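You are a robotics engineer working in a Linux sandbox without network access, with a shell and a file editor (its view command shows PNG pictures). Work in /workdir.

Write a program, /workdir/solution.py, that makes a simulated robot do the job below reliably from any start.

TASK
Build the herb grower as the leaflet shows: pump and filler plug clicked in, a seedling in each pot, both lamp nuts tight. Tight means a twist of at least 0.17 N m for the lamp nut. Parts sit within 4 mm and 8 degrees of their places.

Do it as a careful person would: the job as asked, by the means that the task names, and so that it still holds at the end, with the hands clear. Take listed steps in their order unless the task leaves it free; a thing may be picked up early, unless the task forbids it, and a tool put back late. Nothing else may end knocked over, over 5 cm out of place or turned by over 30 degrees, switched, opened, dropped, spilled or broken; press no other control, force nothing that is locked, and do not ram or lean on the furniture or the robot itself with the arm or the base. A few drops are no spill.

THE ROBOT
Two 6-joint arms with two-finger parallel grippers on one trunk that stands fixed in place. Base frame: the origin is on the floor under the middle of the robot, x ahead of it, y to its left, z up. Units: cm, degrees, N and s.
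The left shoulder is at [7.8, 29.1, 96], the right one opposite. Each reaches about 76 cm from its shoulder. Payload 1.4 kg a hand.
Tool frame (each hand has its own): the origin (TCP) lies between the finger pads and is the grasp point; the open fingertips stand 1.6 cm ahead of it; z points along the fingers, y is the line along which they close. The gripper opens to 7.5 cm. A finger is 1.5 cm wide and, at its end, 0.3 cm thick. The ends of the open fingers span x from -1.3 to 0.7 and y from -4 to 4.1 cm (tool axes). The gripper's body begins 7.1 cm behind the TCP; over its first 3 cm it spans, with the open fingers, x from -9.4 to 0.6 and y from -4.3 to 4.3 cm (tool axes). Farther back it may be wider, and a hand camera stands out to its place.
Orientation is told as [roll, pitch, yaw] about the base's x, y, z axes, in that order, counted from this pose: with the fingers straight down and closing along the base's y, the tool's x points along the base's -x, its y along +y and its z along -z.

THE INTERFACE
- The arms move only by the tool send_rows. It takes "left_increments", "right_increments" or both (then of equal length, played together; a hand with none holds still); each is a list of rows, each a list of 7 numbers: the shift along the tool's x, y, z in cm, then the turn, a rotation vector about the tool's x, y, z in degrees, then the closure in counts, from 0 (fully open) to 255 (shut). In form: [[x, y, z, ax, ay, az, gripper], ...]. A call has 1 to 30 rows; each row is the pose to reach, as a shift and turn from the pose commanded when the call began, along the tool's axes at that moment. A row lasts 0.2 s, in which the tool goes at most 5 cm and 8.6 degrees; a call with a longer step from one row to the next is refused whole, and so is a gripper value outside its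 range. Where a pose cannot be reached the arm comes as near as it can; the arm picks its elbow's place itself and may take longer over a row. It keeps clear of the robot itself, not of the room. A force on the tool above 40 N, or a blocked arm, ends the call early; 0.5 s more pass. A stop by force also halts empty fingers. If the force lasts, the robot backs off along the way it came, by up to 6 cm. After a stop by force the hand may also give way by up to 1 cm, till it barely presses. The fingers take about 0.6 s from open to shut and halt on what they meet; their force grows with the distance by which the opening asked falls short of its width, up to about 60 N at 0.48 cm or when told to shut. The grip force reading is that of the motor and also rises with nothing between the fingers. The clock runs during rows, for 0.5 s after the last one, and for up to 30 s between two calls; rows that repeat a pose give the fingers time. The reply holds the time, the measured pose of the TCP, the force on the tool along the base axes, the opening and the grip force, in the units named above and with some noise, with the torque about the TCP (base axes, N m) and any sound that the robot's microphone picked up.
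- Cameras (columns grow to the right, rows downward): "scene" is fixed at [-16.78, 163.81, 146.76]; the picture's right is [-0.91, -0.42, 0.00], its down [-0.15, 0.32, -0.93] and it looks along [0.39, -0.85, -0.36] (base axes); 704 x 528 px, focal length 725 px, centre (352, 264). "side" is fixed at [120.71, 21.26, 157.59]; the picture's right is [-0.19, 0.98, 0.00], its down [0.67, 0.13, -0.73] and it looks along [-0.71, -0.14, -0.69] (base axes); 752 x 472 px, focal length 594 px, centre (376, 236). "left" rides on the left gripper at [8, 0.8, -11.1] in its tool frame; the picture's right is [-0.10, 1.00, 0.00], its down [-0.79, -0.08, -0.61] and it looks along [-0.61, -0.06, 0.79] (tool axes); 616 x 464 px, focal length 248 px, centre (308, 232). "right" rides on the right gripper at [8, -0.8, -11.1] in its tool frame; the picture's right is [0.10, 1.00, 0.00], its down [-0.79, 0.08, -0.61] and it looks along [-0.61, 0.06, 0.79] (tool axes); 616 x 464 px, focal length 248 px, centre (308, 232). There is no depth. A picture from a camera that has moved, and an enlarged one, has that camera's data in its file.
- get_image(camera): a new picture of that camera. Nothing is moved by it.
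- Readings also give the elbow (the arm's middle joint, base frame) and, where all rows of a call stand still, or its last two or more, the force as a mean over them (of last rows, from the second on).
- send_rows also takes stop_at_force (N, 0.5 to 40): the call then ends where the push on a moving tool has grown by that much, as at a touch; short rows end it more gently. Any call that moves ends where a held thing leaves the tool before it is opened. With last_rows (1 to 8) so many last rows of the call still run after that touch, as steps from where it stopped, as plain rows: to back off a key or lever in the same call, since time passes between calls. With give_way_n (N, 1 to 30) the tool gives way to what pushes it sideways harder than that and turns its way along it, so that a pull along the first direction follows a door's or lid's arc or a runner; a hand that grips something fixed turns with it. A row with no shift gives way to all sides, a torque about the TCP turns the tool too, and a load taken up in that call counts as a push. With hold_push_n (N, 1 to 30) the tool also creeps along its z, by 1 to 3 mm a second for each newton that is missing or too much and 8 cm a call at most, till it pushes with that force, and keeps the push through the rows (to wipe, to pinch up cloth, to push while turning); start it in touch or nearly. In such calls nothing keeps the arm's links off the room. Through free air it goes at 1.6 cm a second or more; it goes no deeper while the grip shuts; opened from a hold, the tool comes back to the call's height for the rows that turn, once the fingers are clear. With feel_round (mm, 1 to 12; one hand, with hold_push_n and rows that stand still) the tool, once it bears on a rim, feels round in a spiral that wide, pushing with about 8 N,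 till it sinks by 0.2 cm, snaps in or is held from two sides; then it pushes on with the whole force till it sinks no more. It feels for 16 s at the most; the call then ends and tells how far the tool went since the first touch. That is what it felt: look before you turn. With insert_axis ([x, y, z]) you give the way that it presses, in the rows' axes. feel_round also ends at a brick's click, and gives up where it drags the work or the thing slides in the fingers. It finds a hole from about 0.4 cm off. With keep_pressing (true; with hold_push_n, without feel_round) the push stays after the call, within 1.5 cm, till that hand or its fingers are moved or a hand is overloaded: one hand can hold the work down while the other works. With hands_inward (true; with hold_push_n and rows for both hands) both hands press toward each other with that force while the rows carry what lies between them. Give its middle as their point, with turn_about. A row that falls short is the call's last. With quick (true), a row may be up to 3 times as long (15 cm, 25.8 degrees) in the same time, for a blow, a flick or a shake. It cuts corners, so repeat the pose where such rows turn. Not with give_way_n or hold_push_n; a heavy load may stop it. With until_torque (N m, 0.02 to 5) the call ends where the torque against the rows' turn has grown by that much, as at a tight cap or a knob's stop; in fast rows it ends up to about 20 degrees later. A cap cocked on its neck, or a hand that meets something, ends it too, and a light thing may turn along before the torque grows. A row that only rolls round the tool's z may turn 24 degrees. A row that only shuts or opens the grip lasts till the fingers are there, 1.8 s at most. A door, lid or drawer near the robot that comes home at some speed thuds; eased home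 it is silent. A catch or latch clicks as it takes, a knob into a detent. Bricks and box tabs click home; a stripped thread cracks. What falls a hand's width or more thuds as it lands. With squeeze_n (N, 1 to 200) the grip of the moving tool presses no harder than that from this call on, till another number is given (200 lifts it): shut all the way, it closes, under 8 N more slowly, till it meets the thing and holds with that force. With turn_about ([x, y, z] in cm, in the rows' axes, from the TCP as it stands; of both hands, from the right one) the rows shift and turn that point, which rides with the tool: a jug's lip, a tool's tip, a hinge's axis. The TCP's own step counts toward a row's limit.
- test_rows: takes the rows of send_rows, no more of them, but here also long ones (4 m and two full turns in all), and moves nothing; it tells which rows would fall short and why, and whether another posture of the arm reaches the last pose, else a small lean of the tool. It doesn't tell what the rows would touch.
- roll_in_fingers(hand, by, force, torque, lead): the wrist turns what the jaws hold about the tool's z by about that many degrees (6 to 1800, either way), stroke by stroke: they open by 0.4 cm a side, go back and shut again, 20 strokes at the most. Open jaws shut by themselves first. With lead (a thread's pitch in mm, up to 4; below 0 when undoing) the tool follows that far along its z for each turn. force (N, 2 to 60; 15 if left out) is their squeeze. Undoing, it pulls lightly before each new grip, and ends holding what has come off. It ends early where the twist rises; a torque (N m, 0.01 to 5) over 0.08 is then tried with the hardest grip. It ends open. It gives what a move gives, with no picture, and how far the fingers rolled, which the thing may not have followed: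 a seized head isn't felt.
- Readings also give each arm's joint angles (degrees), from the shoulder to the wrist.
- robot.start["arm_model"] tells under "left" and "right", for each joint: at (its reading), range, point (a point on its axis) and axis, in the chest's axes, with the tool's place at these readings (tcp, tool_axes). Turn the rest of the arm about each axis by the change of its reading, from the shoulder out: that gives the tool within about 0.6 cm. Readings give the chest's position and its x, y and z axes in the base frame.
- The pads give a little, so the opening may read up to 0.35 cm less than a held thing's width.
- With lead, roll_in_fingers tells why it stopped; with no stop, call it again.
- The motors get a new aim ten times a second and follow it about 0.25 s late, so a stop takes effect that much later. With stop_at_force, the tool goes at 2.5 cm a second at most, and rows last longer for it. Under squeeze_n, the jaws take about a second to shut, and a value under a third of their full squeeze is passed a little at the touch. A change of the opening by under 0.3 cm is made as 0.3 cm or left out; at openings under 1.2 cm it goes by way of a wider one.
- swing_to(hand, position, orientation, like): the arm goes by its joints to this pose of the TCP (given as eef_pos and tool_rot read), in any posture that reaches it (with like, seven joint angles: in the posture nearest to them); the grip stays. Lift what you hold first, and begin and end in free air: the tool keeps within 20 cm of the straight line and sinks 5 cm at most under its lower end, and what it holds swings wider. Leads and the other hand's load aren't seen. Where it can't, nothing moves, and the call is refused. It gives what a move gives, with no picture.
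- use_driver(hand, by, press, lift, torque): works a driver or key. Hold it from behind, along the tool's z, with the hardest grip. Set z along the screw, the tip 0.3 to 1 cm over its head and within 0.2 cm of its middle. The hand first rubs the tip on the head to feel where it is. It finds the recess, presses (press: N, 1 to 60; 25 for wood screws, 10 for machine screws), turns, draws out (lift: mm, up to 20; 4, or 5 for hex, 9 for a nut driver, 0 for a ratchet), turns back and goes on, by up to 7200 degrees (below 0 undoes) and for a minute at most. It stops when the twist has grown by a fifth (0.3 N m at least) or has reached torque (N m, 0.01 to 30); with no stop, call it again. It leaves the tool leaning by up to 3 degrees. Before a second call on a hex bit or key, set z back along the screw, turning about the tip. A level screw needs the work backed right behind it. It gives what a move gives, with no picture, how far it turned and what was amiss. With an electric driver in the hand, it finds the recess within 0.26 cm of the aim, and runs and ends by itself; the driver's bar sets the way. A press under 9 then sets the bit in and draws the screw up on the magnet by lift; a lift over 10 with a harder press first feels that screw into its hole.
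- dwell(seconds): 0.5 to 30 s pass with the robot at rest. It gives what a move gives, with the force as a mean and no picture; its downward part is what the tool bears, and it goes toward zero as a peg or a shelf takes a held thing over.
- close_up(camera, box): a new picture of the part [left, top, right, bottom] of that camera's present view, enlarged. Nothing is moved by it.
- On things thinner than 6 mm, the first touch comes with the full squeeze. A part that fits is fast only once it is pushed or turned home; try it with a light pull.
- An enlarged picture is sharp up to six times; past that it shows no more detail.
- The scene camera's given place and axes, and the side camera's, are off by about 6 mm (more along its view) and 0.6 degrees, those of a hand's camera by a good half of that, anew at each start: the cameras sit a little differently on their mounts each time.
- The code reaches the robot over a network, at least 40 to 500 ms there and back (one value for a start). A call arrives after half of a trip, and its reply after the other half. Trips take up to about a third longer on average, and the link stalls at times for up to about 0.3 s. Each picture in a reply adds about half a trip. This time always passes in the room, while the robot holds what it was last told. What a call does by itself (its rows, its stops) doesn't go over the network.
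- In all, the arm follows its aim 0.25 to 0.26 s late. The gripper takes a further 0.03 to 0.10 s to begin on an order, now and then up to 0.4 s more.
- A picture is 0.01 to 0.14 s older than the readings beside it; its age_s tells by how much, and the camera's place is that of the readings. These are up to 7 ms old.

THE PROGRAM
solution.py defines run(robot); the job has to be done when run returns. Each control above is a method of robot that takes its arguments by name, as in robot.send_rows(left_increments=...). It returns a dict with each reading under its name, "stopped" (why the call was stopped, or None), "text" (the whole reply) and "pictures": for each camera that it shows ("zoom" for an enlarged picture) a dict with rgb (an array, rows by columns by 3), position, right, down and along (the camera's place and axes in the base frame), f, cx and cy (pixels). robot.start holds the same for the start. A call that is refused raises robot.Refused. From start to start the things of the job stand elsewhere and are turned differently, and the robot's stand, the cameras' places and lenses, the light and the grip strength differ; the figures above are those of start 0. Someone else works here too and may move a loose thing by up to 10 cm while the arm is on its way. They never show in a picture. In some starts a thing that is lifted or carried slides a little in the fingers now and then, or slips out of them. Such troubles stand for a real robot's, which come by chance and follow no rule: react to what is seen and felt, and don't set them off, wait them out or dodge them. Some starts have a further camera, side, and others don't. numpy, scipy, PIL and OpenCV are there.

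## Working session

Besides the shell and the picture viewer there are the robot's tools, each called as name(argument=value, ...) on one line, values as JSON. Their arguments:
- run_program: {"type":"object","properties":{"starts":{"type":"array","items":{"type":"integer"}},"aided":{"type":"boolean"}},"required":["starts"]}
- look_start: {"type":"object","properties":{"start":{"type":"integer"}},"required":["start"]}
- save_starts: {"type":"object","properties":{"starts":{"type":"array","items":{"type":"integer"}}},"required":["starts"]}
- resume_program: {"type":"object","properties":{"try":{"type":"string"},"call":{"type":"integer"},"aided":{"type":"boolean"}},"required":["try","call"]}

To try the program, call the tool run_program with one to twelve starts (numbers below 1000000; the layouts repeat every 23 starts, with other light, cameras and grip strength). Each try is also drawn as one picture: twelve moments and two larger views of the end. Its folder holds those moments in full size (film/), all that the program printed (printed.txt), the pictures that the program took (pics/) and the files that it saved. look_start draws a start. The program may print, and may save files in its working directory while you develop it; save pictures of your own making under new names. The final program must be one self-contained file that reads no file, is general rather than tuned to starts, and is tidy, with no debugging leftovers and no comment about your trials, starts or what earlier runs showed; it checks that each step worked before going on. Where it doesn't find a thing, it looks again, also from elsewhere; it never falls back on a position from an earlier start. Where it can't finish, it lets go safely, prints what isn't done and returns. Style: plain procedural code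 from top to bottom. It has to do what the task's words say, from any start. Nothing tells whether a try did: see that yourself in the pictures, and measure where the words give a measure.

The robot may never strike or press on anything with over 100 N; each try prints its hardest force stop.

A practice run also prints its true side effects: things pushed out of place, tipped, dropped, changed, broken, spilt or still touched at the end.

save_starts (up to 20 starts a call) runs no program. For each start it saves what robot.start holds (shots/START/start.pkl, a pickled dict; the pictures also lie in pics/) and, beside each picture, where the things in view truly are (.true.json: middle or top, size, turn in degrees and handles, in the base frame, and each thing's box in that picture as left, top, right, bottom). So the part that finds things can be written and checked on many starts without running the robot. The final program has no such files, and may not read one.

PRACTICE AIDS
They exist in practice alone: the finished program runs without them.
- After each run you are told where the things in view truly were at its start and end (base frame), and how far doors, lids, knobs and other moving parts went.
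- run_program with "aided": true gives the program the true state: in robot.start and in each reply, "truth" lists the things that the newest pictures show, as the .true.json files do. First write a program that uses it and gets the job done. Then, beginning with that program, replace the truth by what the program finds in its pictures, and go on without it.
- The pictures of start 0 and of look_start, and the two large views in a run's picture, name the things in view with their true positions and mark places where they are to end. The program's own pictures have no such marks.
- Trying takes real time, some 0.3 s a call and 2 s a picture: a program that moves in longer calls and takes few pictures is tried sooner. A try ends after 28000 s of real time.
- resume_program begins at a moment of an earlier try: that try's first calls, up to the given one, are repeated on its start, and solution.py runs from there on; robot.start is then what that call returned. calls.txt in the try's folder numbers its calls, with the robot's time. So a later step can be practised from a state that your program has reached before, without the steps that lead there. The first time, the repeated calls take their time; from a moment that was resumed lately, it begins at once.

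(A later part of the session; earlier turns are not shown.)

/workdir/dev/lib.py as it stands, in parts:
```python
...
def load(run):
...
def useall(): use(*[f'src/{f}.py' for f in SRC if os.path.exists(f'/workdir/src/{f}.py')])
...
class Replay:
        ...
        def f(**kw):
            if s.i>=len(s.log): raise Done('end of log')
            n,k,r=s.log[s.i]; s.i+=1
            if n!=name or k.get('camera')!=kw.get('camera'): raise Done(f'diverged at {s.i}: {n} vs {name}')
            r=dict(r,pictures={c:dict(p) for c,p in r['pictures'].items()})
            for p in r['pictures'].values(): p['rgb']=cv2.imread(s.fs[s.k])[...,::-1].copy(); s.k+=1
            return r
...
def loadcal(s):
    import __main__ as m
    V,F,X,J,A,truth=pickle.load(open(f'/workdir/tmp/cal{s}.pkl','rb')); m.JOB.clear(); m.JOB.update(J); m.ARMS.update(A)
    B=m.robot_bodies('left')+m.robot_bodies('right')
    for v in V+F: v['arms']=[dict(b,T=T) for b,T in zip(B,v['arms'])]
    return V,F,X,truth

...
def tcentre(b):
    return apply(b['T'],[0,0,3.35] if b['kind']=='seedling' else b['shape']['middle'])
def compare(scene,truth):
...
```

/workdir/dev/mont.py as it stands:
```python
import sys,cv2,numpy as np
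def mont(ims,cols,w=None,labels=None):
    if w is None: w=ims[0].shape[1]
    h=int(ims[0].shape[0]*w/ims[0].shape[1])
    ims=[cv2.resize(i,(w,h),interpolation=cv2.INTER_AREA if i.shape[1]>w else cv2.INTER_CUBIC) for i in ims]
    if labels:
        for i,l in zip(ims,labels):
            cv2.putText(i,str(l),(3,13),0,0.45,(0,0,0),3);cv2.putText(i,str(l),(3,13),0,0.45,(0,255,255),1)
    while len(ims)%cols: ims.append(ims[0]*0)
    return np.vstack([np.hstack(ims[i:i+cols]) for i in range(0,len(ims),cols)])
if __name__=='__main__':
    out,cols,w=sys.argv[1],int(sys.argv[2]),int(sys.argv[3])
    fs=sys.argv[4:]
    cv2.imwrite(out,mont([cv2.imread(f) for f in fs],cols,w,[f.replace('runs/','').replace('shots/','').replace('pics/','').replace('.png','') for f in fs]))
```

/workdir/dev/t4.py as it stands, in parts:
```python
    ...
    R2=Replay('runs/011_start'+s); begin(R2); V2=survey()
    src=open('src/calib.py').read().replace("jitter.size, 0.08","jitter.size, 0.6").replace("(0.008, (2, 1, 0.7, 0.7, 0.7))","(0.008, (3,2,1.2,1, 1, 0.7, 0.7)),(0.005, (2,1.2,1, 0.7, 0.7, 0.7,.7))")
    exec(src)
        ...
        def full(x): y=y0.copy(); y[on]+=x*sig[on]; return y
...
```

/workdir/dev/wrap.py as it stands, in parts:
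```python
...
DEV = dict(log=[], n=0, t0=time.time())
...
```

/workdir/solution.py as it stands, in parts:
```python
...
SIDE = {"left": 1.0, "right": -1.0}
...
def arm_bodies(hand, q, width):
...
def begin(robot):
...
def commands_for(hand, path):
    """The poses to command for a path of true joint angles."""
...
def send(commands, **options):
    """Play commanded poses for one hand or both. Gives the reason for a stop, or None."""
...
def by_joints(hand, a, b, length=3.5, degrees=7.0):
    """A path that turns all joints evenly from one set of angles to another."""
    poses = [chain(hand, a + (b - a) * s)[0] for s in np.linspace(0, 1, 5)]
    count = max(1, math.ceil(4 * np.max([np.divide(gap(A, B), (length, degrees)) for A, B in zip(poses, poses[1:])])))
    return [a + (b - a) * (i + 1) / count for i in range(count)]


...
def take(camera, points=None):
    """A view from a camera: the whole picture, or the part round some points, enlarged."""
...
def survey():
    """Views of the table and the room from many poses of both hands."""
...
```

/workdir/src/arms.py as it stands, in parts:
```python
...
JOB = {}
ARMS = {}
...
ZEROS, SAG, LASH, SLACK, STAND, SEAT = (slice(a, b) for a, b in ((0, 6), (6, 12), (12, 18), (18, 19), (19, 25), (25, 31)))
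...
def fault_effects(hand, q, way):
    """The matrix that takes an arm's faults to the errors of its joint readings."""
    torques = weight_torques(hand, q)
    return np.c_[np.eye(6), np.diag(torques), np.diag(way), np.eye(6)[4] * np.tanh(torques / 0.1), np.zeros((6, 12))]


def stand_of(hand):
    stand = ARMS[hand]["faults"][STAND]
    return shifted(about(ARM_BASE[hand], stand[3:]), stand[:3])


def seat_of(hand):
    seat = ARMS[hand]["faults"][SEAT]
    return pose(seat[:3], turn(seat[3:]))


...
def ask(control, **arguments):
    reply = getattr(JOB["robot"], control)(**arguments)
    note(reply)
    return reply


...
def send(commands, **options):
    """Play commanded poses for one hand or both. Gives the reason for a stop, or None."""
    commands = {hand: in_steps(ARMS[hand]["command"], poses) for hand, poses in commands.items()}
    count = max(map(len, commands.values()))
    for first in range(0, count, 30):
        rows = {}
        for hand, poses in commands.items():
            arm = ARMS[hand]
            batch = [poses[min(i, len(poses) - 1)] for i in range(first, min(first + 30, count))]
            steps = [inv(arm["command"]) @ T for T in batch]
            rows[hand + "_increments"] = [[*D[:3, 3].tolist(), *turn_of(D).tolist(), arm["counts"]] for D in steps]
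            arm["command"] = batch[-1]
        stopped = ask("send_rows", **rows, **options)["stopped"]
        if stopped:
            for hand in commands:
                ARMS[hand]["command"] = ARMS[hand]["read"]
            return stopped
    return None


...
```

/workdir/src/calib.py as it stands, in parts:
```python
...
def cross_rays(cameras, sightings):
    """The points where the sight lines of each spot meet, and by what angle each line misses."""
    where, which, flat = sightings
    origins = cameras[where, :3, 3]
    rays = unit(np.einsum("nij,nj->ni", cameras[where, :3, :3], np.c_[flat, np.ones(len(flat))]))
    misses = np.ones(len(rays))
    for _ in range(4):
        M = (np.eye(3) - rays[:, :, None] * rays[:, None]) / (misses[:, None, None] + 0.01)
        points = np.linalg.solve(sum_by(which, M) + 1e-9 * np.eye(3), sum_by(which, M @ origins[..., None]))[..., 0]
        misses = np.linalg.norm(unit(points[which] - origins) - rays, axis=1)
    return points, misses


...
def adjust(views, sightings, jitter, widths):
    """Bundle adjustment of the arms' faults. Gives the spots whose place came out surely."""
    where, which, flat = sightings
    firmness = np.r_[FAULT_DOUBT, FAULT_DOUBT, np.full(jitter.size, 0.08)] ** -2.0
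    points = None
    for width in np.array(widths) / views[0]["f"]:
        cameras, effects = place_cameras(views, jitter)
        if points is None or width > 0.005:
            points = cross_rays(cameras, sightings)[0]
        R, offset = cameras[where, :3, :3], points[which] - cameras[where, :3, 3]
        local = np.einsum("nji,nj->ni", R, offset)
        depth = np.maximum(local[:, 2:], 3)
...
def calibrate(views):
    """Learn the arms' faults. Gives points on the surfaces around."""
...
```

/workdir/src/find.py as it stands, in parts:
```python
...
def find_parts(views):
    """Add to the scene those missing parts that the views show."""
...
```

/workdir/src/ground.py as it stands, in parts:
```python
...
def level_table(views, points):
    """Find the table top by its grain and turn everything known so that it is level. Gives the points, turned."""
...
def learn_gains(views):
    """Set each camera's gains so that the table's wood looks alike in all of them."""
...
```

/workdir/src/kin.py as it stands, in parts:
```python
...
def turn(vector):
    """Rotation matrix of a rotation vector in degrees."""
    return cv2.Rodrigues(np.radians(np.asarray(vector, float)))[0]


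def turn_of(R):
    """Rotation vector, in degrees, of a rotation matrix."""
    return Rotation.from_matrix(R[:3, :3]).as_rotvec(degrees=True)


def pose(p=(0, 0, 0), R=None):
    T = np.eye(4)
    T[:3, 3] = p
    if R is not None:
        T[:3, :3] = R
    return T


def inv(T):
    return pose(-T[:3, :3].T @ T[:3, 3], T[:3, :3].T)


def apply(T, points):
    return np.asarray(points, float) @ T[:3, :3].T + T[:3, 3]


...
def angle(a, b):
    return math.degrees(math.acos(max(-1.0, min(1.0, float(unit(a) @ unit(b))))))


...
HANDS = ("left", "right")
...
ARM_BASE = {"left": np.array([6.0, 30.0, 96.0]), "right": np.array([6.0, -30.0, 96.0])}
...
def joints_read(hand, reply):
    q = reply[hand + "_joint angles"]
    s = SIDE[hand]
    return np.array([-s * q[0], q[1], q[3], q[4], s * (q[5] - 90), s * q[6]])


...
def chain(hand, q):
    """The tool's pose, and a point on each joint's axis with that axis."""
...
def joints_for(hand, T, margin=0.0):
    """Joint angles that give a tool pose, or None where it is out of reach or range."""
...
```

View /workdir/tmp/g.png

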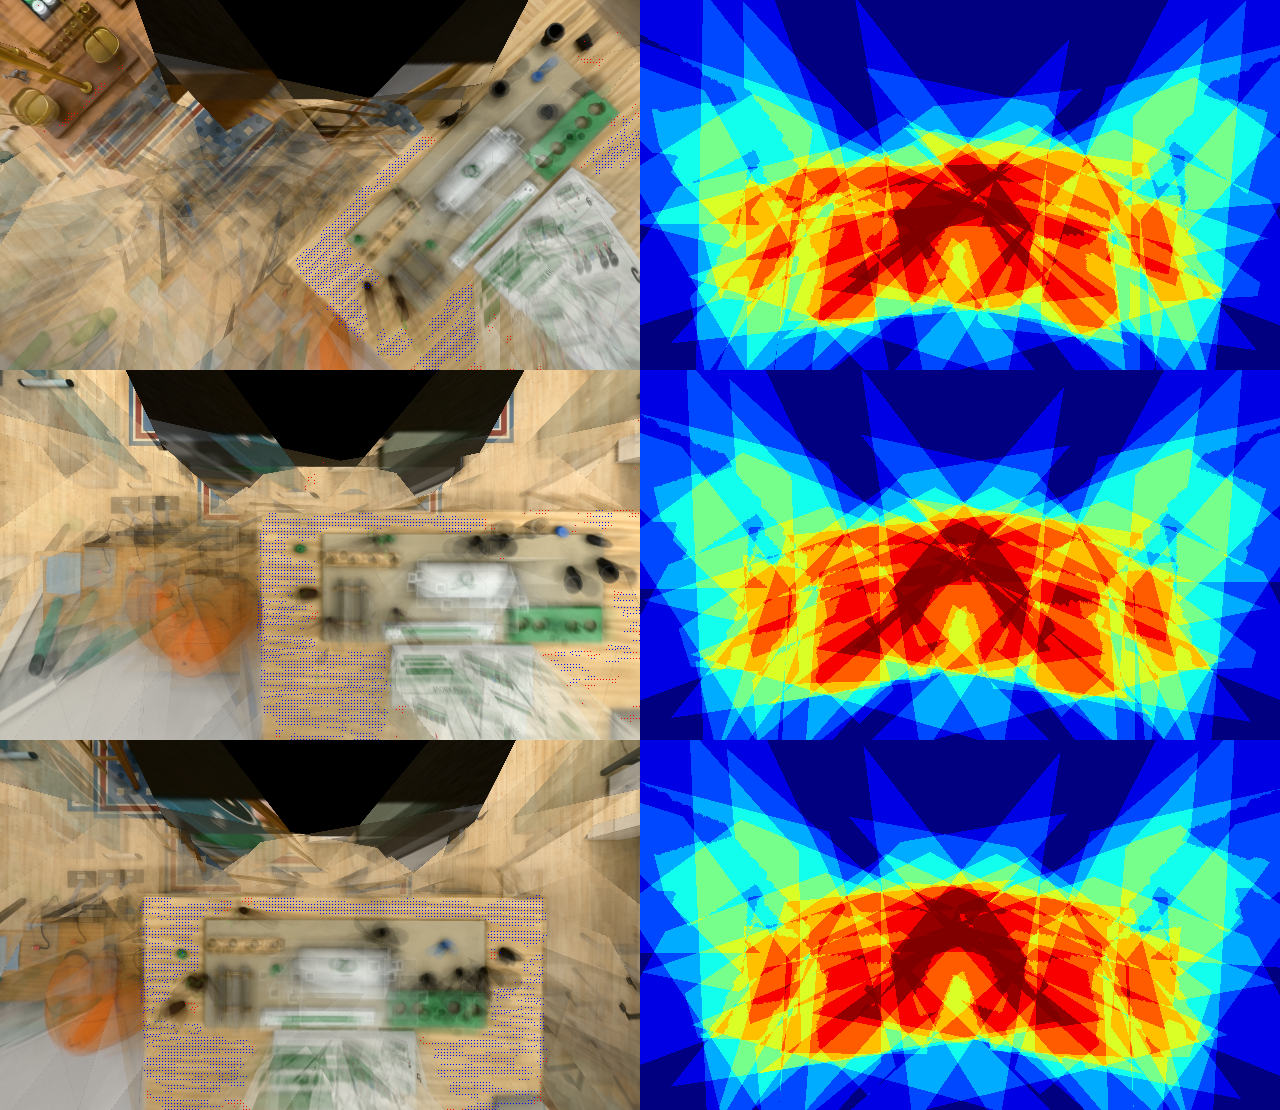

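```bash
cd /workdir && cat > dev/t10.py <<'E'
from lib import *
import io,contextlib
useall()
rows=[]
for s in '0 3 4 5 8 12 14 16 17 19 20 21'.split():
    V,F,X,truth=loadcal(s)
    scene=[dict(kind=k,shape=SHAPES[k],T=T) for k,T in pickle.load(open(f'tmp/scene{s}.pkl','rb'))]
    with contextlib.redirect_stdout(io.StringIO()): pairs=compare(scene,truth)
    pairs=[(b,t) for b,t in pairs if t['tilt']==0]
    a=np.array([tcentre(b) for b,t in pairs]); c=np.array([t['centre'] for b,t in pairs])
    A,C=a-a.mean(0),c-c.mean(0)
    z=((C[:,0]+1j*C[:,1])*(A[:,0]-1j*A[:,1])).sum()/(A[:,:2]**2).sum()
    R=turn([0,0,np.degrees(np.angle(z))]); G=pose(c.mean(0)-R@a.mean(0),R); res=apply(G,a)-c
    print(s,len(a),'scale %.4f'%abs(z),'rms',res.std(0),'table %.2f'%(JOB['table']+G[2,3]))
    start=pickle.load(open(f'runs/011_start{s}/log.pkl','rb'))[0]
    for h in HANDS:
        S=G@stand_of(h); f=ARMS[h]['faults']; q=joints_read(h,start)
        T=S@chain(h,q+f[ZEROS])[0]; T2=S@chain(h,q+fault_effects(h,q,np.zeros(6))@f)[0]
        print('    ',h[0],f[ZEROS],'S',apply(S,ARM_BASE[h])-ARM_BASE[h],turn_of(S),'err0',T[:3,3]-chain(h,q)[0][:3,3],'sag',f[SAG][1:])
        rows.append((s,h,f.copy(),S,q))
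pickle.dump(rows,open('tmp/stands.pkl','wb'))
E
OMP_NUM_THREADS=1 python dev/t10.py
```

```text
0 12 scale 1.0006 rms [0.03 0.03 0.04] table 73.99
     l [-0.25  0.25  0.33  0.85 -0.34  2.49] S [ 0.62  0.18 -0.01] [ 0.15 -0.82  0.31] err0 [0.13 0.14 0.12] sag [0.04 0.04 0.35 0.33 0.3 ]
     r [ 0.42 -0.48  0.48  0.65 -2.15  2.41] S [ 0.63  0.34 -0.1 ] [ 0.02 -0.43  0.31] err0 [0.08 0.15 0.22] sag [0.05 0.04 0.39 0.3  0.3 ]
3 11 scale 1.0008 rms [0.02 0.03 0.04] table 73.90
     l [ 0.1   0.57  0.29  0.54 -3.1  -2.73] S [ 0.45  0.24 -0.23] [ 0.03 -1.48  0.59] err0 [ 0.28 -0.23  0.01] sag [0.05 0.04 0.39 0.34 0.3 ]
     r [-0.74  0.2   0.13  5.24 -0.46  1.02] S [ 2.3   0.31 -0.59] [ 0.2  -0.97  0.59] err0 [ 0.01 -0.2   0.12] sag [0.05 0.04 0.38 0.34 0.3 ]
4 11 scale 1.0003 rms [0.02 0.02 0.03] table 73.95
     l [-0.26 -0.25  0.29  3.46  1.26 -1.67] S [ 1.62 -0.33 -0.45] [ 0.05 -0.67  0.08] err0 [ 0.04 -0.54  0.15] sag [0.04 0.04 0.41 0.34 0.3 ]
     r [ 0.29 -0.    0.51  3.28 -0.86 -2.3 ] S [ 1.64 -0.19 -0.31] [ 0.28 -0.84  0.08] err0 [ 0.04 -0.44  0.16] sag [0.04 0.04 0.34 0.34 0.3 ]
5 8 scale 1.0001 rms [0.03 0.03 0.03] table 73.99
     l [-0.9  -0.36 -0.54 -3.56  3.51 -2.29] S [-1.67 -0.6   0.1 ] [ 0.16  0.08 -0.23] err0 [-0.28  0.77  0.4 ] sag [0.04 0.04 0.28 0.37 0.3 ]
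     r [ 0.02  0.34 -0.04 -0.6   1.02 -5.37] S [-0.23 -0.47 -0.33] [-0.03 -1.29 -0.23] err0 [-0.18  0.26 -0.02] sag [0.04 0.04 0.34 0.32 0.3 ]
8 12 scale 1.0014 rms [0.03 0.05 0.04] table 73.96
     l [ 0.27  0.85  0.13 -0.74 -1.65 -1.67] S [-0.17  0.06 -0.16] [ 0.03 -1.64  0.16] err0 [ 0.1   0.14 -0.09] sag [0.04 0.04 0.31 0.31 0.3 ]
     r [-0.08  0.08  0.91 -2.09 -0.3  -0.3 ] S [-0.36  0.1   0.03] [-0.12 -1.18  0.16] err0 [ 0.05  0.36 -0.  ] sag [0.04 0.04 0.31 0.32 0.3 ]
12 11 scale 0.9992 rms [0.02 0.03 0.05] table 73.96
     l [ 0.38  0.75  0.1  -0.56 -1.71 -2.04] S [-0.07 -0.02  0.  ] [ 0.19 -1.32  0.22] err0 [ 0.16 -0.    0.13] sag [0.05 0.04 0.36 0.31 0.3 ]
     r [-0.12 -0.1   0.27 -1.26 -0.12  0.34] S [-0.33 -0.01 -0.01] [ 0.04 -0.72  0.22] err0 [-0.04 -0.32  0.08] sag [0.04 0.04 0.33 0.33 0.3 ]
14 13 scale 0.9991 rms [0.06 0.03 0.09] table 74.03
     l [ 0.41  0.45  0.55  1.87 -3.3  -1.35] S [ 1.06  0.38 -0.21] [ 0.14 -1.31  0.39] err0 [ 0.35 -0.51 -0.02] sag [0.04 0.04 0.3  0.33 0.3 ]
     r [-0.2   0.1   0.34  2.09 -0.6  -2.39] S [ 1.08 -0.12 -0.25] [-0.01 -1.04  0.39] err0 [0.23 0.66 0.05] sag [0.05 0.04 0.36 0.3  0.3 ]
16 10 scale 0.9995 rms [0.02 0.03 0.04] table 73.97
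     l [-0.32  0.17 -0.45 -3.56 -0.55  0.07] S [-1.61  0.09  0.01] [ 0.02 -0.65  0.46] err0 [-0.17  0.93  0.18] sag [0.04 0.04 0.34 0.3  0.3 ]
     r [-0.59  0.24  0.15  1.02  0.68  2.98] S [ 0.6   0.09 -0.11] [ 0.01 -0.91  0.46] err0 [ 0.11 -0.29  0.21] sag [0.05 0.04 0.33 0.33 0.3 ]
17 11 scale 1.0013 rms [0.01 0.05 0.04] table 73.98
     l [ 0.37  0.26 -0.06 -2.15 -1.6  -0.52] S [-0.78  0.18  0.07] [-0.02 -0.79  0.05] err0 [0.15 0.34 0.12] sag [0.04 0.04 0.35 0.32 0.3 ]
     r [-0.27  0.13 -0.1  -2.36  1.05  1.85] S [-0.91 -0.05 -0.04] [ 0.01 -0.82  0.05] err0 [-0.13  0.45  0.17] sag [0.05 0.04 0.31 0.3  0.3 ]
19 10 scale 1.0026 rms [0.02 0.08 0.04] table 73.95
     l [-0.23  0.21  0.49  0.53  1.71 -4.98] S [ 0.5  -0.79 -0.12] [-0.3  -1.05  0.07] err0 [-0.07 -0.19  0.07] sag [0.05 0.04 0.38 0.32 0.3 ]
     r [ 0.06  0.3   0.81  1.06 -0.15  0.79] S [ 0.91  0.14 -0.13] [-0.18 -1.22  0.08] err0 [ 0.12 -0.11  0.07] sag [0.04 0.04 0.32 0.31 0.3 ]
20 11 scale 1.0004 rms [0.04 0.03 0.04] table 73.95
     l [-0.36  0.38  0.3  -1.41  1.49  0.07] S [-0.38 -0.13 -0.08] [-0.12 -1.25 -0.12] err0 [-0.04  0.25  0.1 ] sag [0.04 0.04 0.33 0.29 0.3 ]
     r [ 0.12  0.57  0.05 -0.44 -0.78  4.65] S [-0.04  0.52 -0.13] [ 0.06 -1.25 -0.12] err0 [-0.14 -0.15 -0.02] sag [0.05 0.04 0.34 0.35 0.3 ]
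21 11 scale 0.9988 rms [0.04 0.05 0.07] table 73.98
     l [-0.64  0.66  0.61 -3.16  1.98 -3.06] S [-0.89 -0.49  0.41] [ 0.18 -1.14  0.07] err0 [-0.6   0.86  0.22] sag [0.04 0.04 0.31 0.36 0.3 ]
     r [ 0.25  0.33 -0.08 -0.5  -0.83  0.47] S [-0.05  0.01 -0.15] [ 0.09 -1.05  0.07] err0 [ 0.29 -0.07  0.27] sag [0.05 0.04 0.37 0.33 0.3 ]
```

```bash
cd /workdir && cat > dev/s2.py <<'E'

def stretched():
    V=[]
    for az,el,tilt,q5,q6 in ((-30,62,25,10,20),(-28,45,30,-10,-40),(-25,33,15,0,60),(0,21,10,10,-10),(5,38,15,-20,50),(10,52,20,15,-60),(35,70,40,-10,30),(38,48,45,-25,0),(40,28,35,-15,70),(15,58,5,0,0)):
        q2=90-(el-13.76)/2-24
        q=np.array([az,q2,el,180-tilt-q2-el,q5,q6],float); q[3]=min(q[3],80)
        send({h: commands_for(h, by_joints(h, ARMS[h]["true"], g) + [g]) for h,s in SIDE.items() for g in [q*[s,1,1,1,s,s]]})
        V+=[take(h) for h in HANDS]
    return V
def run(robot):
    begin(robot)
    V=survey()+stretched()
E
cat > dev/build.sh <<'E'
#!/bin/bash
# usage: build.sh [dev file replacing job's run]
cd /workdir; : > tmp/sol.py
for f in kin geo hand parts arms see fit calib survey ground find plan skills job; do [ -f src/$f.py ] && cat src/$f.py >> tmp/sol.py; done
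if [ "$1" = final ]; then grep -v '# DEV$' tmp/sol.py > solution.py; else cat tmp/sol.py "$@" dev/wrap.py > solution.py; fi
python -m py_compile solution.py; wc -l solution.py
E
chmod +x dev/build.sh; dev/build.sh dev/s2.py; cd dev; python - <<'E'
from lib import *
useall()
for az,el,tilt,q5,q6 in ((-30,62,25,10,20),(-28,45,30,-10,-40),(-25,33,15,0,60),(0,21,10,10,-10),(5,38,15,-20,50),(10,52,20,15,-60),(35,70,40,-10,30),(38,48,45,-25,0),(40,28,35,-15,70),(15,58,5,0,0)):
    q2=90-(el-13.76)/2-24
    q=np.array([az,q2,el,180-tilt-q2-el,q5,q6],float); q[3]=min(q[3],80)
    P=np.vstack([apply(b['T'],b['shape']['points']) for b in arm_bodies('left',q,7.5)])
    print(q,chain('left',q)[0][:3,3],P.min(0),P.max(0))
R=pickle.load(open('../tmp/stands.pkl','rb'))
Z=np.array([np.r_[r[2][1:6],1] for r in R]); S=np.array([np.r_[apply(r[3],ARM_BASE[r[1]])-ARM_BASE[r[1]],turn_of(r[3])+[0,0,r[2][0]]] for r in R])
sg=np.array([SIDE[r[1]] for r in R])[:,None]
Z[:,3:5]*=sg; S[:,[1,3,5]]*=sg
B=np.linalg.lstsq(Z,S,rcond=None)[0]; np.set_printoptions(precision=3); print(B.T,(S-Z@B).std(0),Z.std(0),Z.mean(0))
F=np.array([r[2] for r in R]); print(F.mean(0),F.std(0))
E
```

```text
1085 solution.py
[-30.    41.88  62.    51.12  10.    20.  ] [51.1   5.59 92.07] [ 0.87 -1.91 90.49] [ 58.32  35.39 121.66]
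[-28.    50.38  45.    54.62 -10.   -40.  ] [55.84  3.38 93.81] [ 0.93 -5.2  90.52] [ 61.76  35.35 121.02]
[-25.    56.38  33.    75.62   0.    60.  ] [51.98  4.35 93.1 ] [ 1.11 -0.64 90.62] [ 62.63  35.26 120.92]
[  0.    62.38  21.    80.    10.   -10.  ] [57.65 33.64 93.13] [ 2.69 24.96 90.71] [ 67.91  38.68 121.13]
[  5.    53.88  38.    73.12 -20.    50.  ] [57.52 25.62 94.89] [ 2.18 21.2  90.57] [ 66.71  38.77 120.8 ]
[ 10.    46.88  52.    61.12  15.   -60.  ] [55.85 46.9  94.32] [ 1.81 25.25 90.49] [ 65.29  51.97 120.42]
[ 35.    37.88  70.    32.12 -10.    30.  ] [54.35 57.69 94.65] [ 0.76 24.58 90.51] [ 58.48  67.79 123.11]
[ 38.    48.88  48.    38.12 -25.     0.  ] [57.38 61.22 97.38] [ 0.65 24.53 90.51] [ 60.83  70.56 121.55]
[ 40.    58.88  28.    58.12 -15.    70.  ] [57.56 62.44 97.76] [ 0.7  24.6  90.68] [ 61.64  72.92 121.56]
[15.   43.88 58.   73.12  0.    0.  ] [47.75 41.19 91.53] [ 1.52 25.03 89.96] [ 61.53  49.37 121.09]
[[ 0.021  0.463  0.41   0.003 -0.004  0.08 ]
 [-0.103 -0.003 -0.009 -0.142  0.079  0.024]
 [ 0.034  0.179 -0.081  0.014 -0.01  -0.18 ]
 [-0.025  0.089 -0.029 -0.024  0.004 -0.007]
 [-0.877 -0.328 -0.018  0.028 -0.014 -0.724]
 [ 0.152 -0.07   0.029 -0.246 -0.018 -0.046]] [0.034 0.077 0.084 0.116 0.122 0.101] [0.321 0.341 2.208 1.608 2.298 0.   ] [ 0.236  0.228 -0.075  0.051 -0.909  1.   ]
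[-0.095  0.236  0.228 -0.075 -0.243 -0.563  0.     0.044  0.04   0.343  0.325  0.301 -0.107 -0.035 -0.06  -0.047 -0.033 -0.041  0.151 -0.388 -0.015 -0.987  0.035 -0.99  -0.     0.041 -0.108 -0.083
  0.058  0.022  0.01 ] [0.371 0.321 0.341 2.208 1.591 2.406 0.    0.004 0.001 0.032 0.021 0.002 0.012 0.009 0.008 0.009 0.007 0.012 0.016 0.443 0.203 0.278 0.128 0.36  0.001 0.159 0.188 0.313 0.253 0.134 0.122]
```

run_program(starts=[3,4,16,17])

```text
start 3: the program ran to its end; ended at 77 s after 75 calls; force stops 0; side effects: none; picture: runs/012_start3/film.png
truly, at the start (base frame, cm): grower tank middle [57.0, 2.5, 77.9], turned -90.0 degrees; pot deck middle [69.5, 29.5, 76.4], turned -90.0 degrees; grow pot middle [49.2, 43.7, 77.0], turned -73.0 degrees; seedling plug middle [55.8, -41.2, 77.3], turned 77.0 degrees; grow pot middle [54.2, 33.5, 77.0], turned 63.0 degrees; seedling plug middle [42.4, -20.9, 77.3], turned 88.0 degrees; grow pot middle [46.9, 13.7, 77.0], turned -118.0 degrees; seedling plug middle [45.4, -37.4, 78.2], turned -164.0 degrees; grow pot middle [47.5, -2.0, 77.0], turned -55.0 degrees; seedling plug middle [53.2, -47.7, 77.3], turned 45.0 degrees; lamp post middle [65.6, -27.5, 76.4], turned -90.0 degrees; lamp post middle [65.6, -34.0, 76.4], turned -90.0 degrees; lamp bar middle [71.8, -5.0, 75.7], turned -90.0 degrees; water pump middle [51.8, 50.5, 75.3], turned -66.0 degrees; filler plug middle [42.9, 39.5, 75.0], turned -6.0 degrees; lamp nut middle [43.2, -28.5, 75.1], turned 55.0 degrees
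truly, at the end (base frame, cm): grower tank middle [57.0, 2.5, 77.9], turned -90.0 degrees; pot deck middle [69.5, 29.5, 76.4], turned -90.0 degrees; grow pot middle [49.2, 43.7, 77.0], turned -73.0 degrees; seedling plug middle [55.8, -41.2, 77.3], turned 77.0 degrees; grow pot middle [54.2, 33.5, 77.0], turned 63.0 degrees; seedling plug middle [42.4, -20.9, 77.3], turned 88.0 degrees; grow pot middle [46.9, 13.7, 77.0], turned -118.0 degrees; seedling plug middle [45.4, -37.4, 78.2], turned -164.0 degrees; grow pot middle [47.5, -2.0, 77.0], turned -55.0 degrees; seedling plug middle [53.2, -47.7, 77.3], turned 45.0 degrees; lamp post middle [65.6, -27.5, 76.4], turned -90.0 degrees; lamp post middle [65.6, -34.0, 76.4], turned -90.0 degrees; lamp bar middle [71.8, -5.0, 75.7], turned -90.0 degrees; water pump middle [51.8, 50.5, 75.3], turned -66.0 degrees; filler plug middle [42.9, 39.5, 75.0], turned -6.0 degrees; lamp nut middle [43.2, -28.5, 75.1], turned 55.0 degrees
    #46 stops so far: 1 | stopped in row 8 (left hand): the arm was blocked (arm near the other arm); the commanded pose is now the measured one
    #49 right hand out of reach, approached as far as the arm can: row 9 (row 9: the arm would meet the other arm; short by 0.5 cm and 3.0 degrees) | stops so far: 1
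    #52 stops so far: 1
    #55 stops so far: 1
    #58 stops so far: 1
    #61 stops so far: 1
    #64 stops so far: 1
    #67 stops so far: 1
    #70 stops so far: 1
    #73 stops so far: 1
real 87 s, cpu 4 s

start 4: the program ran to its end; ended at 83 s after 75 calls; force stops 0; side effects: none; picture: runs/012_start4/film.png
truly, at the start (base frame, cm): grower tank middle [52.0, 7.5, 77.9], turned -90.0 degrees; pot deck middle [64.5, 34.5, 76.4], turned -90.0 degrees; grow pot middle [44.6, 46.5, 77.0], turned -27.0 degrees; seedling plug middle [61.4, -40.1, 75.5], turned 8.0 degrees; grow pot middle [46.9, 37.0, 77.0], turned -83.0 degrees; seedling plug middle [54.9, -42.3, 77.3], turned -169.0 degrees; grow pot middle [34.5, 16.4, 75.8], turned -133.0 degrees; seedling plug middle [53.9, -15.5, 78.2], turned 88.0 degrees; grow pot middle [41.1, 28.7, 77.0], turned -135.0 degrees; seedling plug middle [49.1, -39.8, 77.3], turned -64.0 degrees; lamp post middle [60.6, -22.5, 76.4], turned -90.0 degrees; lamp post middle [60.6, -29.0, 76.4], turned -90.0 degrees; lamp bar middle [66.8, 0.0, 75.7], turned -90.0 degrees; water pump middle [47.2, 54.7, 75.3], turned 113.0 degrees; filler plug middle [41.4, 39.3, 75.8], turned -17.0 degrees; lamp nut middle [50.3, -33.9, 75.5], turned -179.0 degrees
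truly, at the end (base frame, cm): grower tank middle [52.0, 7.5, 77.9], turned -90.0 degrees; pot deck middle [64.5, 34.5, 76.4], turned -90.0 degrees; grow pot middle [44.6, 46.5, 77.0], turned -27.0 degrees; seedling plug middle [61.4, -40.1, 75.5], turned 8.0 degrees; grow pot middle [46.9, 37.0, 77.0], turned -83.0 degrees; seedling plug middle [54.9, -42.3, 77.3], turned -169.0 degrees; grow pot middle [34.5, 16.4, 75.8], turned -133.0 degrees; seedling plug middle [53.9, -15.5, 78.2], turned 88.0 degrees; grow pot middle [41.1, 28.7, 77.0], turned -135.0 degrees; seedling plug middle [49.1, -39.8, 77.3], turned -64.0 degrees; lamp post middle [60.6, -22.5, 76.4], turned -90.0 degrees; lamp post middle [60.6, -29.0, 76.4], turned -90.0 degrees; lamp bar middle [66.8, 0.0, 75.7], turned -90.0 degrees; water pump middle [47.2, 54.7, 75.3], turned 113.0 degrees; filler plug middle [41.4, 39.3, 75.8], turned -17.0 degrees; lamp nut middle [50.3, -33.9, 75.5], turned -179.0 degrees
    #46 right hand out of reach, approached as far as the arm can: row 7 (row 7: the arm would meet the other arm; short by 1.1 cm and 0.0 degrees)
    #70 right hand out of reach, approached as far as the arm can: row 10 (row 10: the arm can't take that pose from this posture; short by 0.4 cm and 7.0 degrees)
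real 91 s, cpu 4 s

start 16: the program ran to its end; ended at 78 s after 75 calls; force stops 0; side effects: none; picture: runs/012_start16/film.png
truly, at the start (base frame, cm): grower tank middle [52.0, 17.5, 77.9], turned -90.0 degrees; pot deck middle [64.5, 44.5, 76.4], turned -90.0 degrees; grow pot middle [44.0, 63.6, 75.8], turned -33.0 degrees; seedling plug middle [54.8, -33.8, 77.3], turned -48.0 degrees; grow pot middle [34.3, 48.0, 75.8], turned -99.0 degrees; seedling plug middle [36.6, -20.8, 77.3], turned -38.0 degrees; grow pot middle [42.6, 33.8, 77.0], turned 52.0 degrees; seedling plug middle [60.4, -3.4, 78.2], turned -30.0 degrees; grow pot middle [34.6, 25.9, 75.8], turned -54.0 degrees; seedling plug middle [45.3, -30.1, 77.3], turned -153.0 degrees; lamp post middle [60.6, -12.5, 76.4], turned -90.0 degrees; lamp post middle [60.6, -19.0, 76.4], turned -90.0 degrees; lamp bar middle [66.8, 10.0, 75.7], turned -90.0 degrees; water pump middle [50.8, 59.0, 76.2], turned 28.0 degrees; filler plug middle [49.4, 47.9, 75.8], turned 133.0 degrees; lamp nut middle [42.0, -15.6, 75.5], turned -95.0 degrees
truly, at the end (base frame, cm): grower tank middle [52.0, 17.5, 77.9], turned -90.0 degrees; pot deck middle [64.5, 44.5, 76.4], turned -90.0 degrees; grow pot middle [44.0, 63.6, 75.8], turned -33.0 degrees; seedling plug middle [54.8, -33.8, 77.3], turned -48.0 degrees; grow pot middle [34.3, 48.0, 75.8], turned -99.0 degrees; seedling plug middle [36.6, -20.8, 77.3], turned -38.0 degrees; grow pot middle [42.6, 33.8, 77.0], turned 52.0 degrees; seedling plug middle [60.4, -3.4, 78.2], turned -30.0 degrees; grow pot middle [34.6, 25.9, 75.8], turned -54.0 degrees; seedling plug middle [45.3, -30.1, 77.3], turned -153.0 degrees; lamp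 post middle [60.6, -12.5, 76.4], turned -90.0 degrees; lamp post middle [60.6, -19.0, 76.4], turned -90.0 degrees; lamp bar middle [66.8, 10.0, 75.7], turned -90.0 degrees; water pump middle [50.8, 59.0, 76.2], turned 28.0 degrees; filler plug middle [49.4, 47.9, 75.8], turned 133.0 degrees; lamp nut middle [42.0, -15.6, 75.5], turned -95.0 degrees
    #46 stops so far: 1 | stopped in row 8 (left hand): the arm was blocked (arm near the other arm); the commanded pose is now the measured one
    #49 stops so far: 1
    #52 stops so far: 1
    #55 stops so far: 1
    #58 stops so far: 1
    #61 stops so far: 1
    #64 stops so far: 1
    #67 stops so far: 1
    #70 stops so far: 1
    #73 stops so far: 1
real 90 s, cpu 3 s

start 17: the program ran to its end; ended at 82 s after 75 calls; force stops 0; side effects: none; picture: runs/012_start17/film.png
truly, at the start (base frame, cm): grower tank middle [52.0, 7.5, 77.9], turned -90.0 degrees; pot deck middle [64.5, 34.5, 76.4], turned -90.0 degrees; grow pot middle [47.8, 56.4, 76.1], turned -29.0 degrees; seedling plug middle [64.3, -34.2, 78.2], turned -150.0 degrees; grow pot middle [52.1, 41.4, 77.0], turned -86.0 degrees; seedling plug middle [40.0, -24.6, 78.2], turned 41.0 degrees; grow pot middle [41.5, 21.8, 77.0], turned -49.0 degrees; seedling plug middle [57.3, -12.7, 78.2], turned -17.0 degrees; grow pot middle [54.5, 30.5, 77.0], turned 54.0 degrees; seedling plug middle [42.6, -42.8, 77.3], turned -17.0 degrees; lamp post middle [60.6, -22.5, 76.4], turned -90.0 degrees; lamp post middle [60.6, -29.0, 76.4], turned -90.0 degrees; lamp bar middle [66.8, 0.0, 75.7], turned -90.0 degrees; water pump middle [44.0, 44.3, 76.2], turned -107.0 degrees; filler plug middle [38.1, 42.1, 75.3], turned 100.0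 degrees; lamp nut middle [51.5, -35.2, 75.2], turned -116.0 degrees
truly, at the end (base frame, cm): grower tank middle [52.0, 7.5, 77.9], turned -90.0 degrees; pot deck middle [64.5, 34.5, 76.4], turned -90.0 degrees; grow pot middle [47.8, 56.4, 76.1], turned -29.0 degrees; seedling plug middle [64.3, -34.2, 78.2], turned -150.0 degrees; grow pot middle [52.1, 41.4, 77.0], turned -86.0 degrees; seedling plug middle [40.0, -24.6, 78.2], turned 41.0 degrees; grow pot middle [41.5, 21.8, 77.0], turned -49.0 degrees; seedling plug middle [57.3, -12.7, 78.2], turned -17.0 degrees; grow pot middle [54.5, 30.5, 77.0], turned 54.0 degrees; seedling plug middle [42.6, -42.8, 77.3], turned -17.0 degrees; lamp post middle [60.6, -22.5, 76.4], turned -90.0 degrees; lamp post middle [60.6, -29.0, 76.4], turned -90.0 degrees; lamp bar middle [66.8, 0.0, 75.7], turned -90.0 degrees; water pump middle [44.0, 44.3, 76.2], turned -107.0 degrees; filler plug middle [38.1, 42.1, 75.3], turned 100.0 degrees; lamp nut middle [51.5, -35.2, 75.2], turned -116.0 degrees
    #46 stops so far: 1 | stopped in row 8 (left hand): the arm was blocked (arm near the other arm); the commanded pose is now the measured one
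    #49 left hand out of reach, approached as far as the arm can: row 9 (row 9: the arm would meet the other arm; short by 0.8 cm and 7.0 degrees) | right hand out of reach, approached as far as the arm can: row 9 (row 9: the arm would meet the other arm; short by 0.4
    #52 stops so far: 1
    #55 stops so far: 1
    #58 stops so far: 1
    #61 stops so far: 1
    #64 stops so far: 1
    #67 stops so far: 1
    #70 stops so far: 1
    #73 stops so far: 1
real 91 s, cpu 4 s
```

```bash
cd /workdir && cat > dev/t11.py <<'E'
from lib import *
import io,contextlib
useall()
src=open('src/calib.py').read().replace('np.full(jitter.size, 0.08)','np.repeat([0.08 if v["q"][2]>75 else 8 for v in views],6)').replace('    return points\n','    JOB["jit"]=jitter\n    return points\n')
exec(src)
for s in sys.argv[1:]:
    R=Replay('runs/012_start'+s); begin(R); V=[]
    while R.i<len(R.log):
        n,k,r=R.log[R.i]
        if n=='send_rows':
            old={h:ARMS[h]['q'] for h in HANDS}
            for h in HANDS: ARMS[h]['way']=np.clip(ARMS[h]['way']+(joints_read(h,r)-old[h])/0.4,-1,1)
            ask('send_rows',**k)
        else: V.append(take(k['camera']))
    X=calibrate(V); X=level_table(V,X); learn_gains(V)
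    with contextlib.redirect_stdout(io.StringIO()): find_parts(V); pairs=compare(JOB['scene'],R.start['truth'] if 'truth' in R.start else pickle.load(open(f'runs/011_start{s}/log.pkl','rb'))[0]['truth'])
    pairs=[(b,t) for b,t in pairs if t['tilt']==0]
    a=np.array([tcentre(b) for b,t in pairs]); c=np.array([t['centre'] for b,t in pairs])
    A,C=a-a.mean(0),c-c.mean(0)
    z=((C[:,0]+1j*C[:,1])*(A[:,0]-1j*A[:,1])).sum()/(A[:,:2]**2).sum()
    Rz=turn([0,0,np.degrees(np.angle(z))]); G=pose(c.mean(0)-Rz@a.mean(0),Rz); print(s,abs(z),(apply(G,a)-c).std(0))
    out=[dict(h=v['camera'],q=v['q'],way=v['way'],T=G@v['eye']['T']@inv(seat_of(v['camera']))@inv(v['read'])@chain(v['camera'],v['q'])[0]) for v in V]
    pickle.dump((out,{h:(ARMS[h]['faults'],G@stand_of(h)) for h in HANDS}),open(f'tmp/str{s}.pkl','wb'))
E
export OMP_NUM_THREADS=1; (python dev/t11.py 3 4 &  python dev/t11.py 16 17; wait)
cat > dev/t12.py <<'E'
from lib import *
useall()
for s in (3,4,16,17):
    out,A=pickle.load(open(f'tmp/str{s}.pkl','rb'))
    for h in HANDS:
        f,S=A[h]; sh=apply(S,ARM_BASE[h])-ARM_BASE[h]
        if abs(sh[0])<1.2: continue
        print(s,h,f[ZEROS],sh,turn_of(S))
        for v in sorted([v for v in out if v['h']==h and v['q'][2]<76],key=lambda v:-v['q'][2]):
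            q=v['q']+fault_effects(h,v['q'],v['way'])@f; T0=chain(h,q)[0]; T1=S@T0
            want=np.r_[T1[:3,3]-T0[:3,3],turn_of(S)]; got=np.r_[v['T'][:3,3]-T0[:3,3],turn_of(v['T']@inv(T0))]
            _,P,Ax=chain(h,q); J=np.r_[np.radians(np.cross(Ax,T0[:3,3]-P)).T,Ax.T]
            qq=joints_for(h,v['T'],-20)
            print('  el %.0f'%q[2],'dq want',np.linalg.solve(J,want).round(1),'got',None if qq is None else (qq-q).round(1),'miss',(got-want).round(2))
E
python dev/t12.py
```

```text
   sightings 5412 8 median miss px 7.43 jit [0.26 1.07 2.08 1.   0.15 0.35] 511
   sightings 6963 35 median miss px 0.36 jit [0.15 1.1  2.15 0.93 0.11 0.14] 639
   table 72.1 [64.56  0.64 73.23] 2332 3672 0.097
3 0.999835134351882 [0.02 0.01 0.04]
   sightings 6199 4 median miss px 5.37 jit [0.37 1.94 3.82 1.8  0.37 0.35] 594
   sightings 7398 25 median miss px 0.38 jit [0.2  1.97 3.95 1.82 0.13 0.2 ] 693
   table 72.3 [64.07 12.1  73.46] 2590 3787 0.098
4 0.9989639515567312 [0.03 0.04 0.04]
   sightings 9488 14 median miss px 8.16 jit [0.24 1.24 2.19 1.12 0.17 0.21] 743
   sightings 10859 28 median miss px 0.34 jit [0.22 1.21 2.18 1.07 0.11 0.12] 913
   table 72.7 [64.56 10.13 73.3 ] 2383 3820 0.103
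16 1.004315440189262 [0.04 0.13 0.03]
   sightings 10730 10 median miss px 3.59 jit [0.13 0.33 0.58 0.33 0.1  0.11] 907
   sightings 12343 36 median miss px 0.37 jit [0.13 0.23 0.45 0.26 0.09 0.07] 1014
   table 72.6 [63.22  6.39 73.1 ] 2658 4470 0.096
17 1.0007500150590662 [0.02 0.03 0.04]
3 right [-0.72  0.26 -0.28  5.57 -0.53  1.07] [ 2.26  0.32 -0.75] [ 0.28 -0.94  0.59]
  el 68 dq want [ 1.7  4.8 -7.5  2.   0.6 -1.1] got [ 1.6  4.7 -7.5  1.9  0.7 -1.1] miss [-0.09  0.06 -0.04  0.11 -0.07 -0.04]
  el 66 dq want [ 1.   5.2 -8.4  2.3  0.3 -0.4] got [ 1.1  4.7 -7.7  2.3  0.2 -0.6] miss [-0.3   0.14  0.01 -0.04  0.02 -0.03]
  el 65 dq want [-0.2  4.3 -5.8  0.2  0.3  0.8] got [-0.1  4.6 -6.4  0.5  0.4  0.9] miss [ 0.05  0.08 -0.05  0.01  0.07  0.16]
  el 65 dq want [-0.2  5.1 -8.4  2.2  0.1  0.8] got [ 0.1  5.2 -8.6  2.4  0.1  0.7] miss [-0.19  0.17 -0.11 -0.07  0.08  0.19]
  el 63 dq want [ 3.   2.  -2.  -1.5  0.9 -2.7] got [ 2.8  2.7 -3.2 -0.9  1.  -2.5] miss [-0.01 -0.14 -0.04  0.21  0.02 -0.02]
  el 62 dq want [ 2.4  3.5 -4.9  0.1 -0.5 -2.1] got [ 2.4  3.5 -4.9  0.  -0.5 -2.1] miss [-0.    0.13 -0.05  0.06 -0.02  0.  ]
  el 62 dq want [ 1.4  5.4 -9.   3.   0.3 -0.9] got [ 1.2  4.8 -7.7  2.4  0.3 -0.8] miss [-0.39 -0.05 -0.19  0.07  0.12 -0.04]
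  el 52 dq want [ 2.4  4.  -6.1  1.2 -0.1 -2. ] got [ 2.3  4.5 -6.7  1.2 -0.2 -2.3] miss [ 0.02 -0.07 -0.19  0.08  0.01 -0.3 ]
  el 51 dq want [  1.2   6.6 -11.5   3.9   0.3  -0.7] got [ 0.9  4.5 -7.7  2.4  0.2 -0.5] miss [-0.77 -0.14 -0.17 -0.05  0.27 -0.14]
  el 48 dq want [ -0.1   7.1 -13.    4.9   0.1   0.7] got [-0.1  4.6 -8.   3.  -0.4  0.4] miss [-0.85 -0.53 -0.35 -0.55  0.44 -0.54]
  el 41 dq want [  1.    9.1 -16.8   6.9   0.2  -0.4] got [ 0.4  4.2 -7.4  2.8  0.2 -0.1] miss [-1.32 -0.45 -0.26 -0.12  0.54 -0.24]
  el 37 dq want [ -0.1  10.  -18.8   7.8  -0.    0.7] got [ 0.1  4.3 -7.5  3.  -0.1  0.3] miss [-1.31 -0.43 -0.35 -0.31  0.65 -0.24]
4 left [-0.3   0.03  0.25  3.22  1.24 -1.6 ] [ 1.51 -0.21 -0.26] [ 0.05 -0.63  0.06]
  el 71 dq want [-0.7  3.1 -5.5  1.9 -0.1  0.8] got [-0.7  3.1 -5.8  2.3 -0.1  0.8] miss [-0.1  -0.07  0.07 -0.05  0.16  0.01]
  el 69 dq want [-1.1  2.4 -4.3  1.2  0.4  1.1] got [-0.9  2.1 -4.3  1.4  0.3  1. ] miss [-0.14  0.01  0.19  0.01 -0.08 -0.06]
  el 66 dq want [-0.2  3.5 -6.3  2.2  0.1  0.3] got [-0.2  3.6 -6.7  2.7  0.1  0.2] miss [-0.1   0.02  0.15  0.03  0.08 -0.04]
  el 66 dq want [ 0.5  3.1 -4.6  0.7  0.  -0.6] got [ 0.5  3.3 -5.1  1.1  0.1 -0.5] miss [-0.03  0.01  0.05  0.04  0.07  0.04]
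  el 63 dq want [-1.6  1.2 -2.1 -0.4 -0.4  1.9] got [-1.5  1.3 -2.6  0.2 -0.4  1.7] miss [-0.07 -0.04  0.13 -0.15  0.06 -0.04]
  el 63 dq want [ 0.7  3.5 -6.2  2.1  0.1 -0.7] got [ 0.7  3.9 -7.1  2.6  0.2 -0.7] miss [ 0.08  0.04  0.05  0.07 -0.02  0.06]
  el 52 dq want [-0.5  4.5 -8.5  3.6  0.1  0.6] got [-0.4  4.6 -8.9  3.9  0.1  0.5] miss [-0.13 -0.01 -0.01 -0.01  0.07 -0.  ]
  el 48 dq want [-1.   3.3 -6.2  1.9  0.5  1.2] got [-1.1  3.6 -7.   2.4  0.5  1.2] miss [ 0.02 -0.07  0.1   0.01 -0.03 -0.06]
  el 46 dq want [ 0.5  5.2 -9.9  4.2  0.1 -0.5] got [ 0.9  4.7 -9.2  4.3  0.2 -0.7] miss [-0.23  0.53 -0.01  0.28  0.24  0.27]
  el 38 dq want [ -0.3   6.8 -13.4   5.8   0.1   0.4] got [-0.3  4.8 -9.5  4.3 -0.   0.2] miss [-0.7  -0.09 -0.11 -0.1   0.28 -0.26]
  el 33 dq want [  0.5   8.4 -16.5   7.5   0.2  -0.5] got [ 0.2  4.4 -8.7  4.1  0.1 -0.3] miss [-0.98  0.1  -0.11  0.03  0.41 -0.18]
  el 29 dq want [ -1.1   7.  -13.8   6.    0.3   1.2] got None miss [-0.58  0.38 -0.22 -0.12  0.1  -0.21]
  el 21 dq want [ -0.2  24.1 -48.7  24.    0.1   0.2] got None miss [-1.41 -0.11 -0.21  0.01  0.57 -0.32]
4 right [ 0.28  0.03  0.47  3.24 -0.86 -2.29] [ 1.62 -0.24 -0.21] [ 0.22 -0.78  0.06]
  el 67 dq want [-1.1  2.5 -4.2  0.4  0.5  1.2] got [-1.   2.7 -4.8  0.9  0.5  1.2] miss [-0.03  0.03  0.08 -0.06  0.1   0.06]
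  el 67 dq want [ 0.8  3.4 -6.1  2.   0.1 -1. ] got [ 0.4  3.7 -6.1  1.8  0.4 -0.6] miss [-0.12 -0.21 -0.21  0.04 -0.07  0.1 ]
  el 67 dq want [-0.4  3.6 -6.6  2.2  0.2  0.4] got [ 0.6  4.5 -8.6  3.9 -0.4 -0.5] miss [-0.02  0.54  0.15 -0.65  0.44  0.08]
  el 64 dq want [-1.1  2.8 -5.6  1.8  0.2  1.2] got [-1.   3.  -6.   1.9  0.1  1.1] miss [ 0.04  0.02 -0.02 -0.07 -0.1  -0.03]
  el 64 dq want [ 1.4  2.6 -4.3  0.7  0.7 -1.5] got [ 1.4  3.4 -5.7  1.5  0.7 -1.4] miss [ 0.12 -0.06  0.    0.18  0.1   0.13]
  el 49 dq want [  0.    5.3 -10.3   4.3   0.4  -0.1] got [ 0.2  4.8 -9.   3.7  0.4 -0.2] miss [-0.28  0.2  -0.27  0.11  0.14  0.06]
  el 47 dq want [-0.9  4.5 -9.1  3.9  0.3  1. ] got [-1.3  4.5 -9.2  4.2 -0.   1. ] miss [-0.03 -0.53 -0.06 -0.4   0.05 -0.45]
  el 44 dq want [ 0.8  5.3 -9.9  3.8  0.  -1.1] got [ 0.7  4.4 -7.9  2.6  0.1 -1. ] miss [-0.25  0.15 -0.27  0.01 -0.    0.06]
  el 35 dq want [ -0.9   7.  -14.2   6.4   0.1   1. ] got [-0.8  4.4 -8.7  3.9  0.1  0.6] miss [-0.65 -0.18 -0.37 -0.11  0.4  -0.23]
  el 35 dq want [ -0.1   8.7 -17.3   8.    0.3   0.1] got [ 0.   4.6 -9.   4.1  0.2  0. ] miss [-0.92  0.19 -0.41 -0.04  0.47  0.04]
  el 25 dq want [  0.8  13.5 -26.9  12.6   0.2  -1. ] got None miss [-0.77  0.18 -0.1   0.14  0.87 -0.02]
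  el 22 dq want [ -0.2  21.5 -43.7  21.4   0.3   0.3] got None miss [-1.42  0.16 -0.42 -0.2   1.    0.11]
16 left [-0.29 -0.28  0.19 -3.78 -0.55  0.09] [-1.33  0.02  0.09] [ 0.02 -0.6   0.4 ]
  el 69 dq want [ 1.4 -3.4  4.4 -1.5 -0.9 -0.5] got [ 1.4 -3.5  4.9 -2.  -1.  -0.5] miss [-0.   -0.12 -0.14  0.01 -0.14 -0.07]
  el 66 dq want [ 0.4 -4.2  5.7 -2.   0.   0. ] got [ 0.3 -4.5  6.  -2.   0.1  0.1] miss [-0.16 -0.05 -0.02  0.05  0.02  0.04]
  el 66 dq want [-0.5 -3.6  4.1 -0.8  0.8  0.6] got [-0.6 -3.7  4.3 -0.7  0.8  0.8] miss [-0.09 -0.04 -0.11 -0.05  0.05  0.07]
  el 65 dq want [-0.4 -3.8  5.2 -1.8  0.6  0.6] got [-0.6 -3.9  5.2 -1.9  0.7  0.6] miss [-0.08 -0.09 -0.03  0.   -0.09 -0.07]
  el 63 dq want [ 2.  -2.2  2.7 -0.  -0.7 -1.7] got [ 2.  -2.5  3.3 -0.2 -0.7 -1.7] miss [-0.07 -0.19 -0.06 -0.07  0.07 -0.03]
  el 57 dq want [ 0.9 -4.6  6.7 -2.7 -0.2 -0.5] got [ 0.9 -4.9  7.2 -2.8 -0.3 -0.5] miss [-0.19 -0.05 -0.09 -0.09  0.05  0.03]
  el 51 dq want [ 0.7 -5.2  8.  -3.4 -0.2 -0.3] got [ 0.4 -5.2  8.2 -3.6 -0.1 -0.1] miss [-0.04 -0.25 -0.19  0.    0.   -0.11]
  el 49 dq want [ 1.4 -4.3  6.6 -2.5 -1.  -0.4] got [ 1.5 -4.9  7.6 -3.1 -1.2 -0.5] miss [-0.21 -0.16 -0.09 -0.01 -0.08 -0.11]
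  el 45 dq want [-0.4 -5.4  8.5 -3.8  0.7  0.5] got [-0.4 -4.9  7.9 -3.4  0.4  0.3] miss [-0.06 -0.02 -0.25  0.01  0.22 -0.25]
  el 36 dq want [ 0.6 -7.8 13.3 -6.  -0.1 -0.1] got [-0.  -4.6  8.1 -3.7 -0.1 -0.1] miss [ 0.39 -0.48 -0.43 -0.01  0.28 -0.54]
  el 34 dq want [-0.3 -7.7 13.3 -6.1  0.5  0.6] got [-0.5 -4.4  7.7 -3.5  0.3  0.3] miss [ 0.22 -0.33 -0.38  0.04  0.38 -0.52]
  el 27 dq want [ 1.4 -9.  16.4 -7.6 -0.9 -0.6] got [ 0.4 -4.9  9.5 -4.8 -0.5 -0.3] miss [ 0.92 -0.61 -0.64 -0.01  0.27 -0.55]
  el 22 dq want [  0.4 -20.   38.2 -18.8   0.   -0. ] got [-0.3 -9.2 17.6 -8.3 -0.1 -0.1] miss [ 0.08 -0.71 -0.68 -0.12  0.68 -0.84]
```

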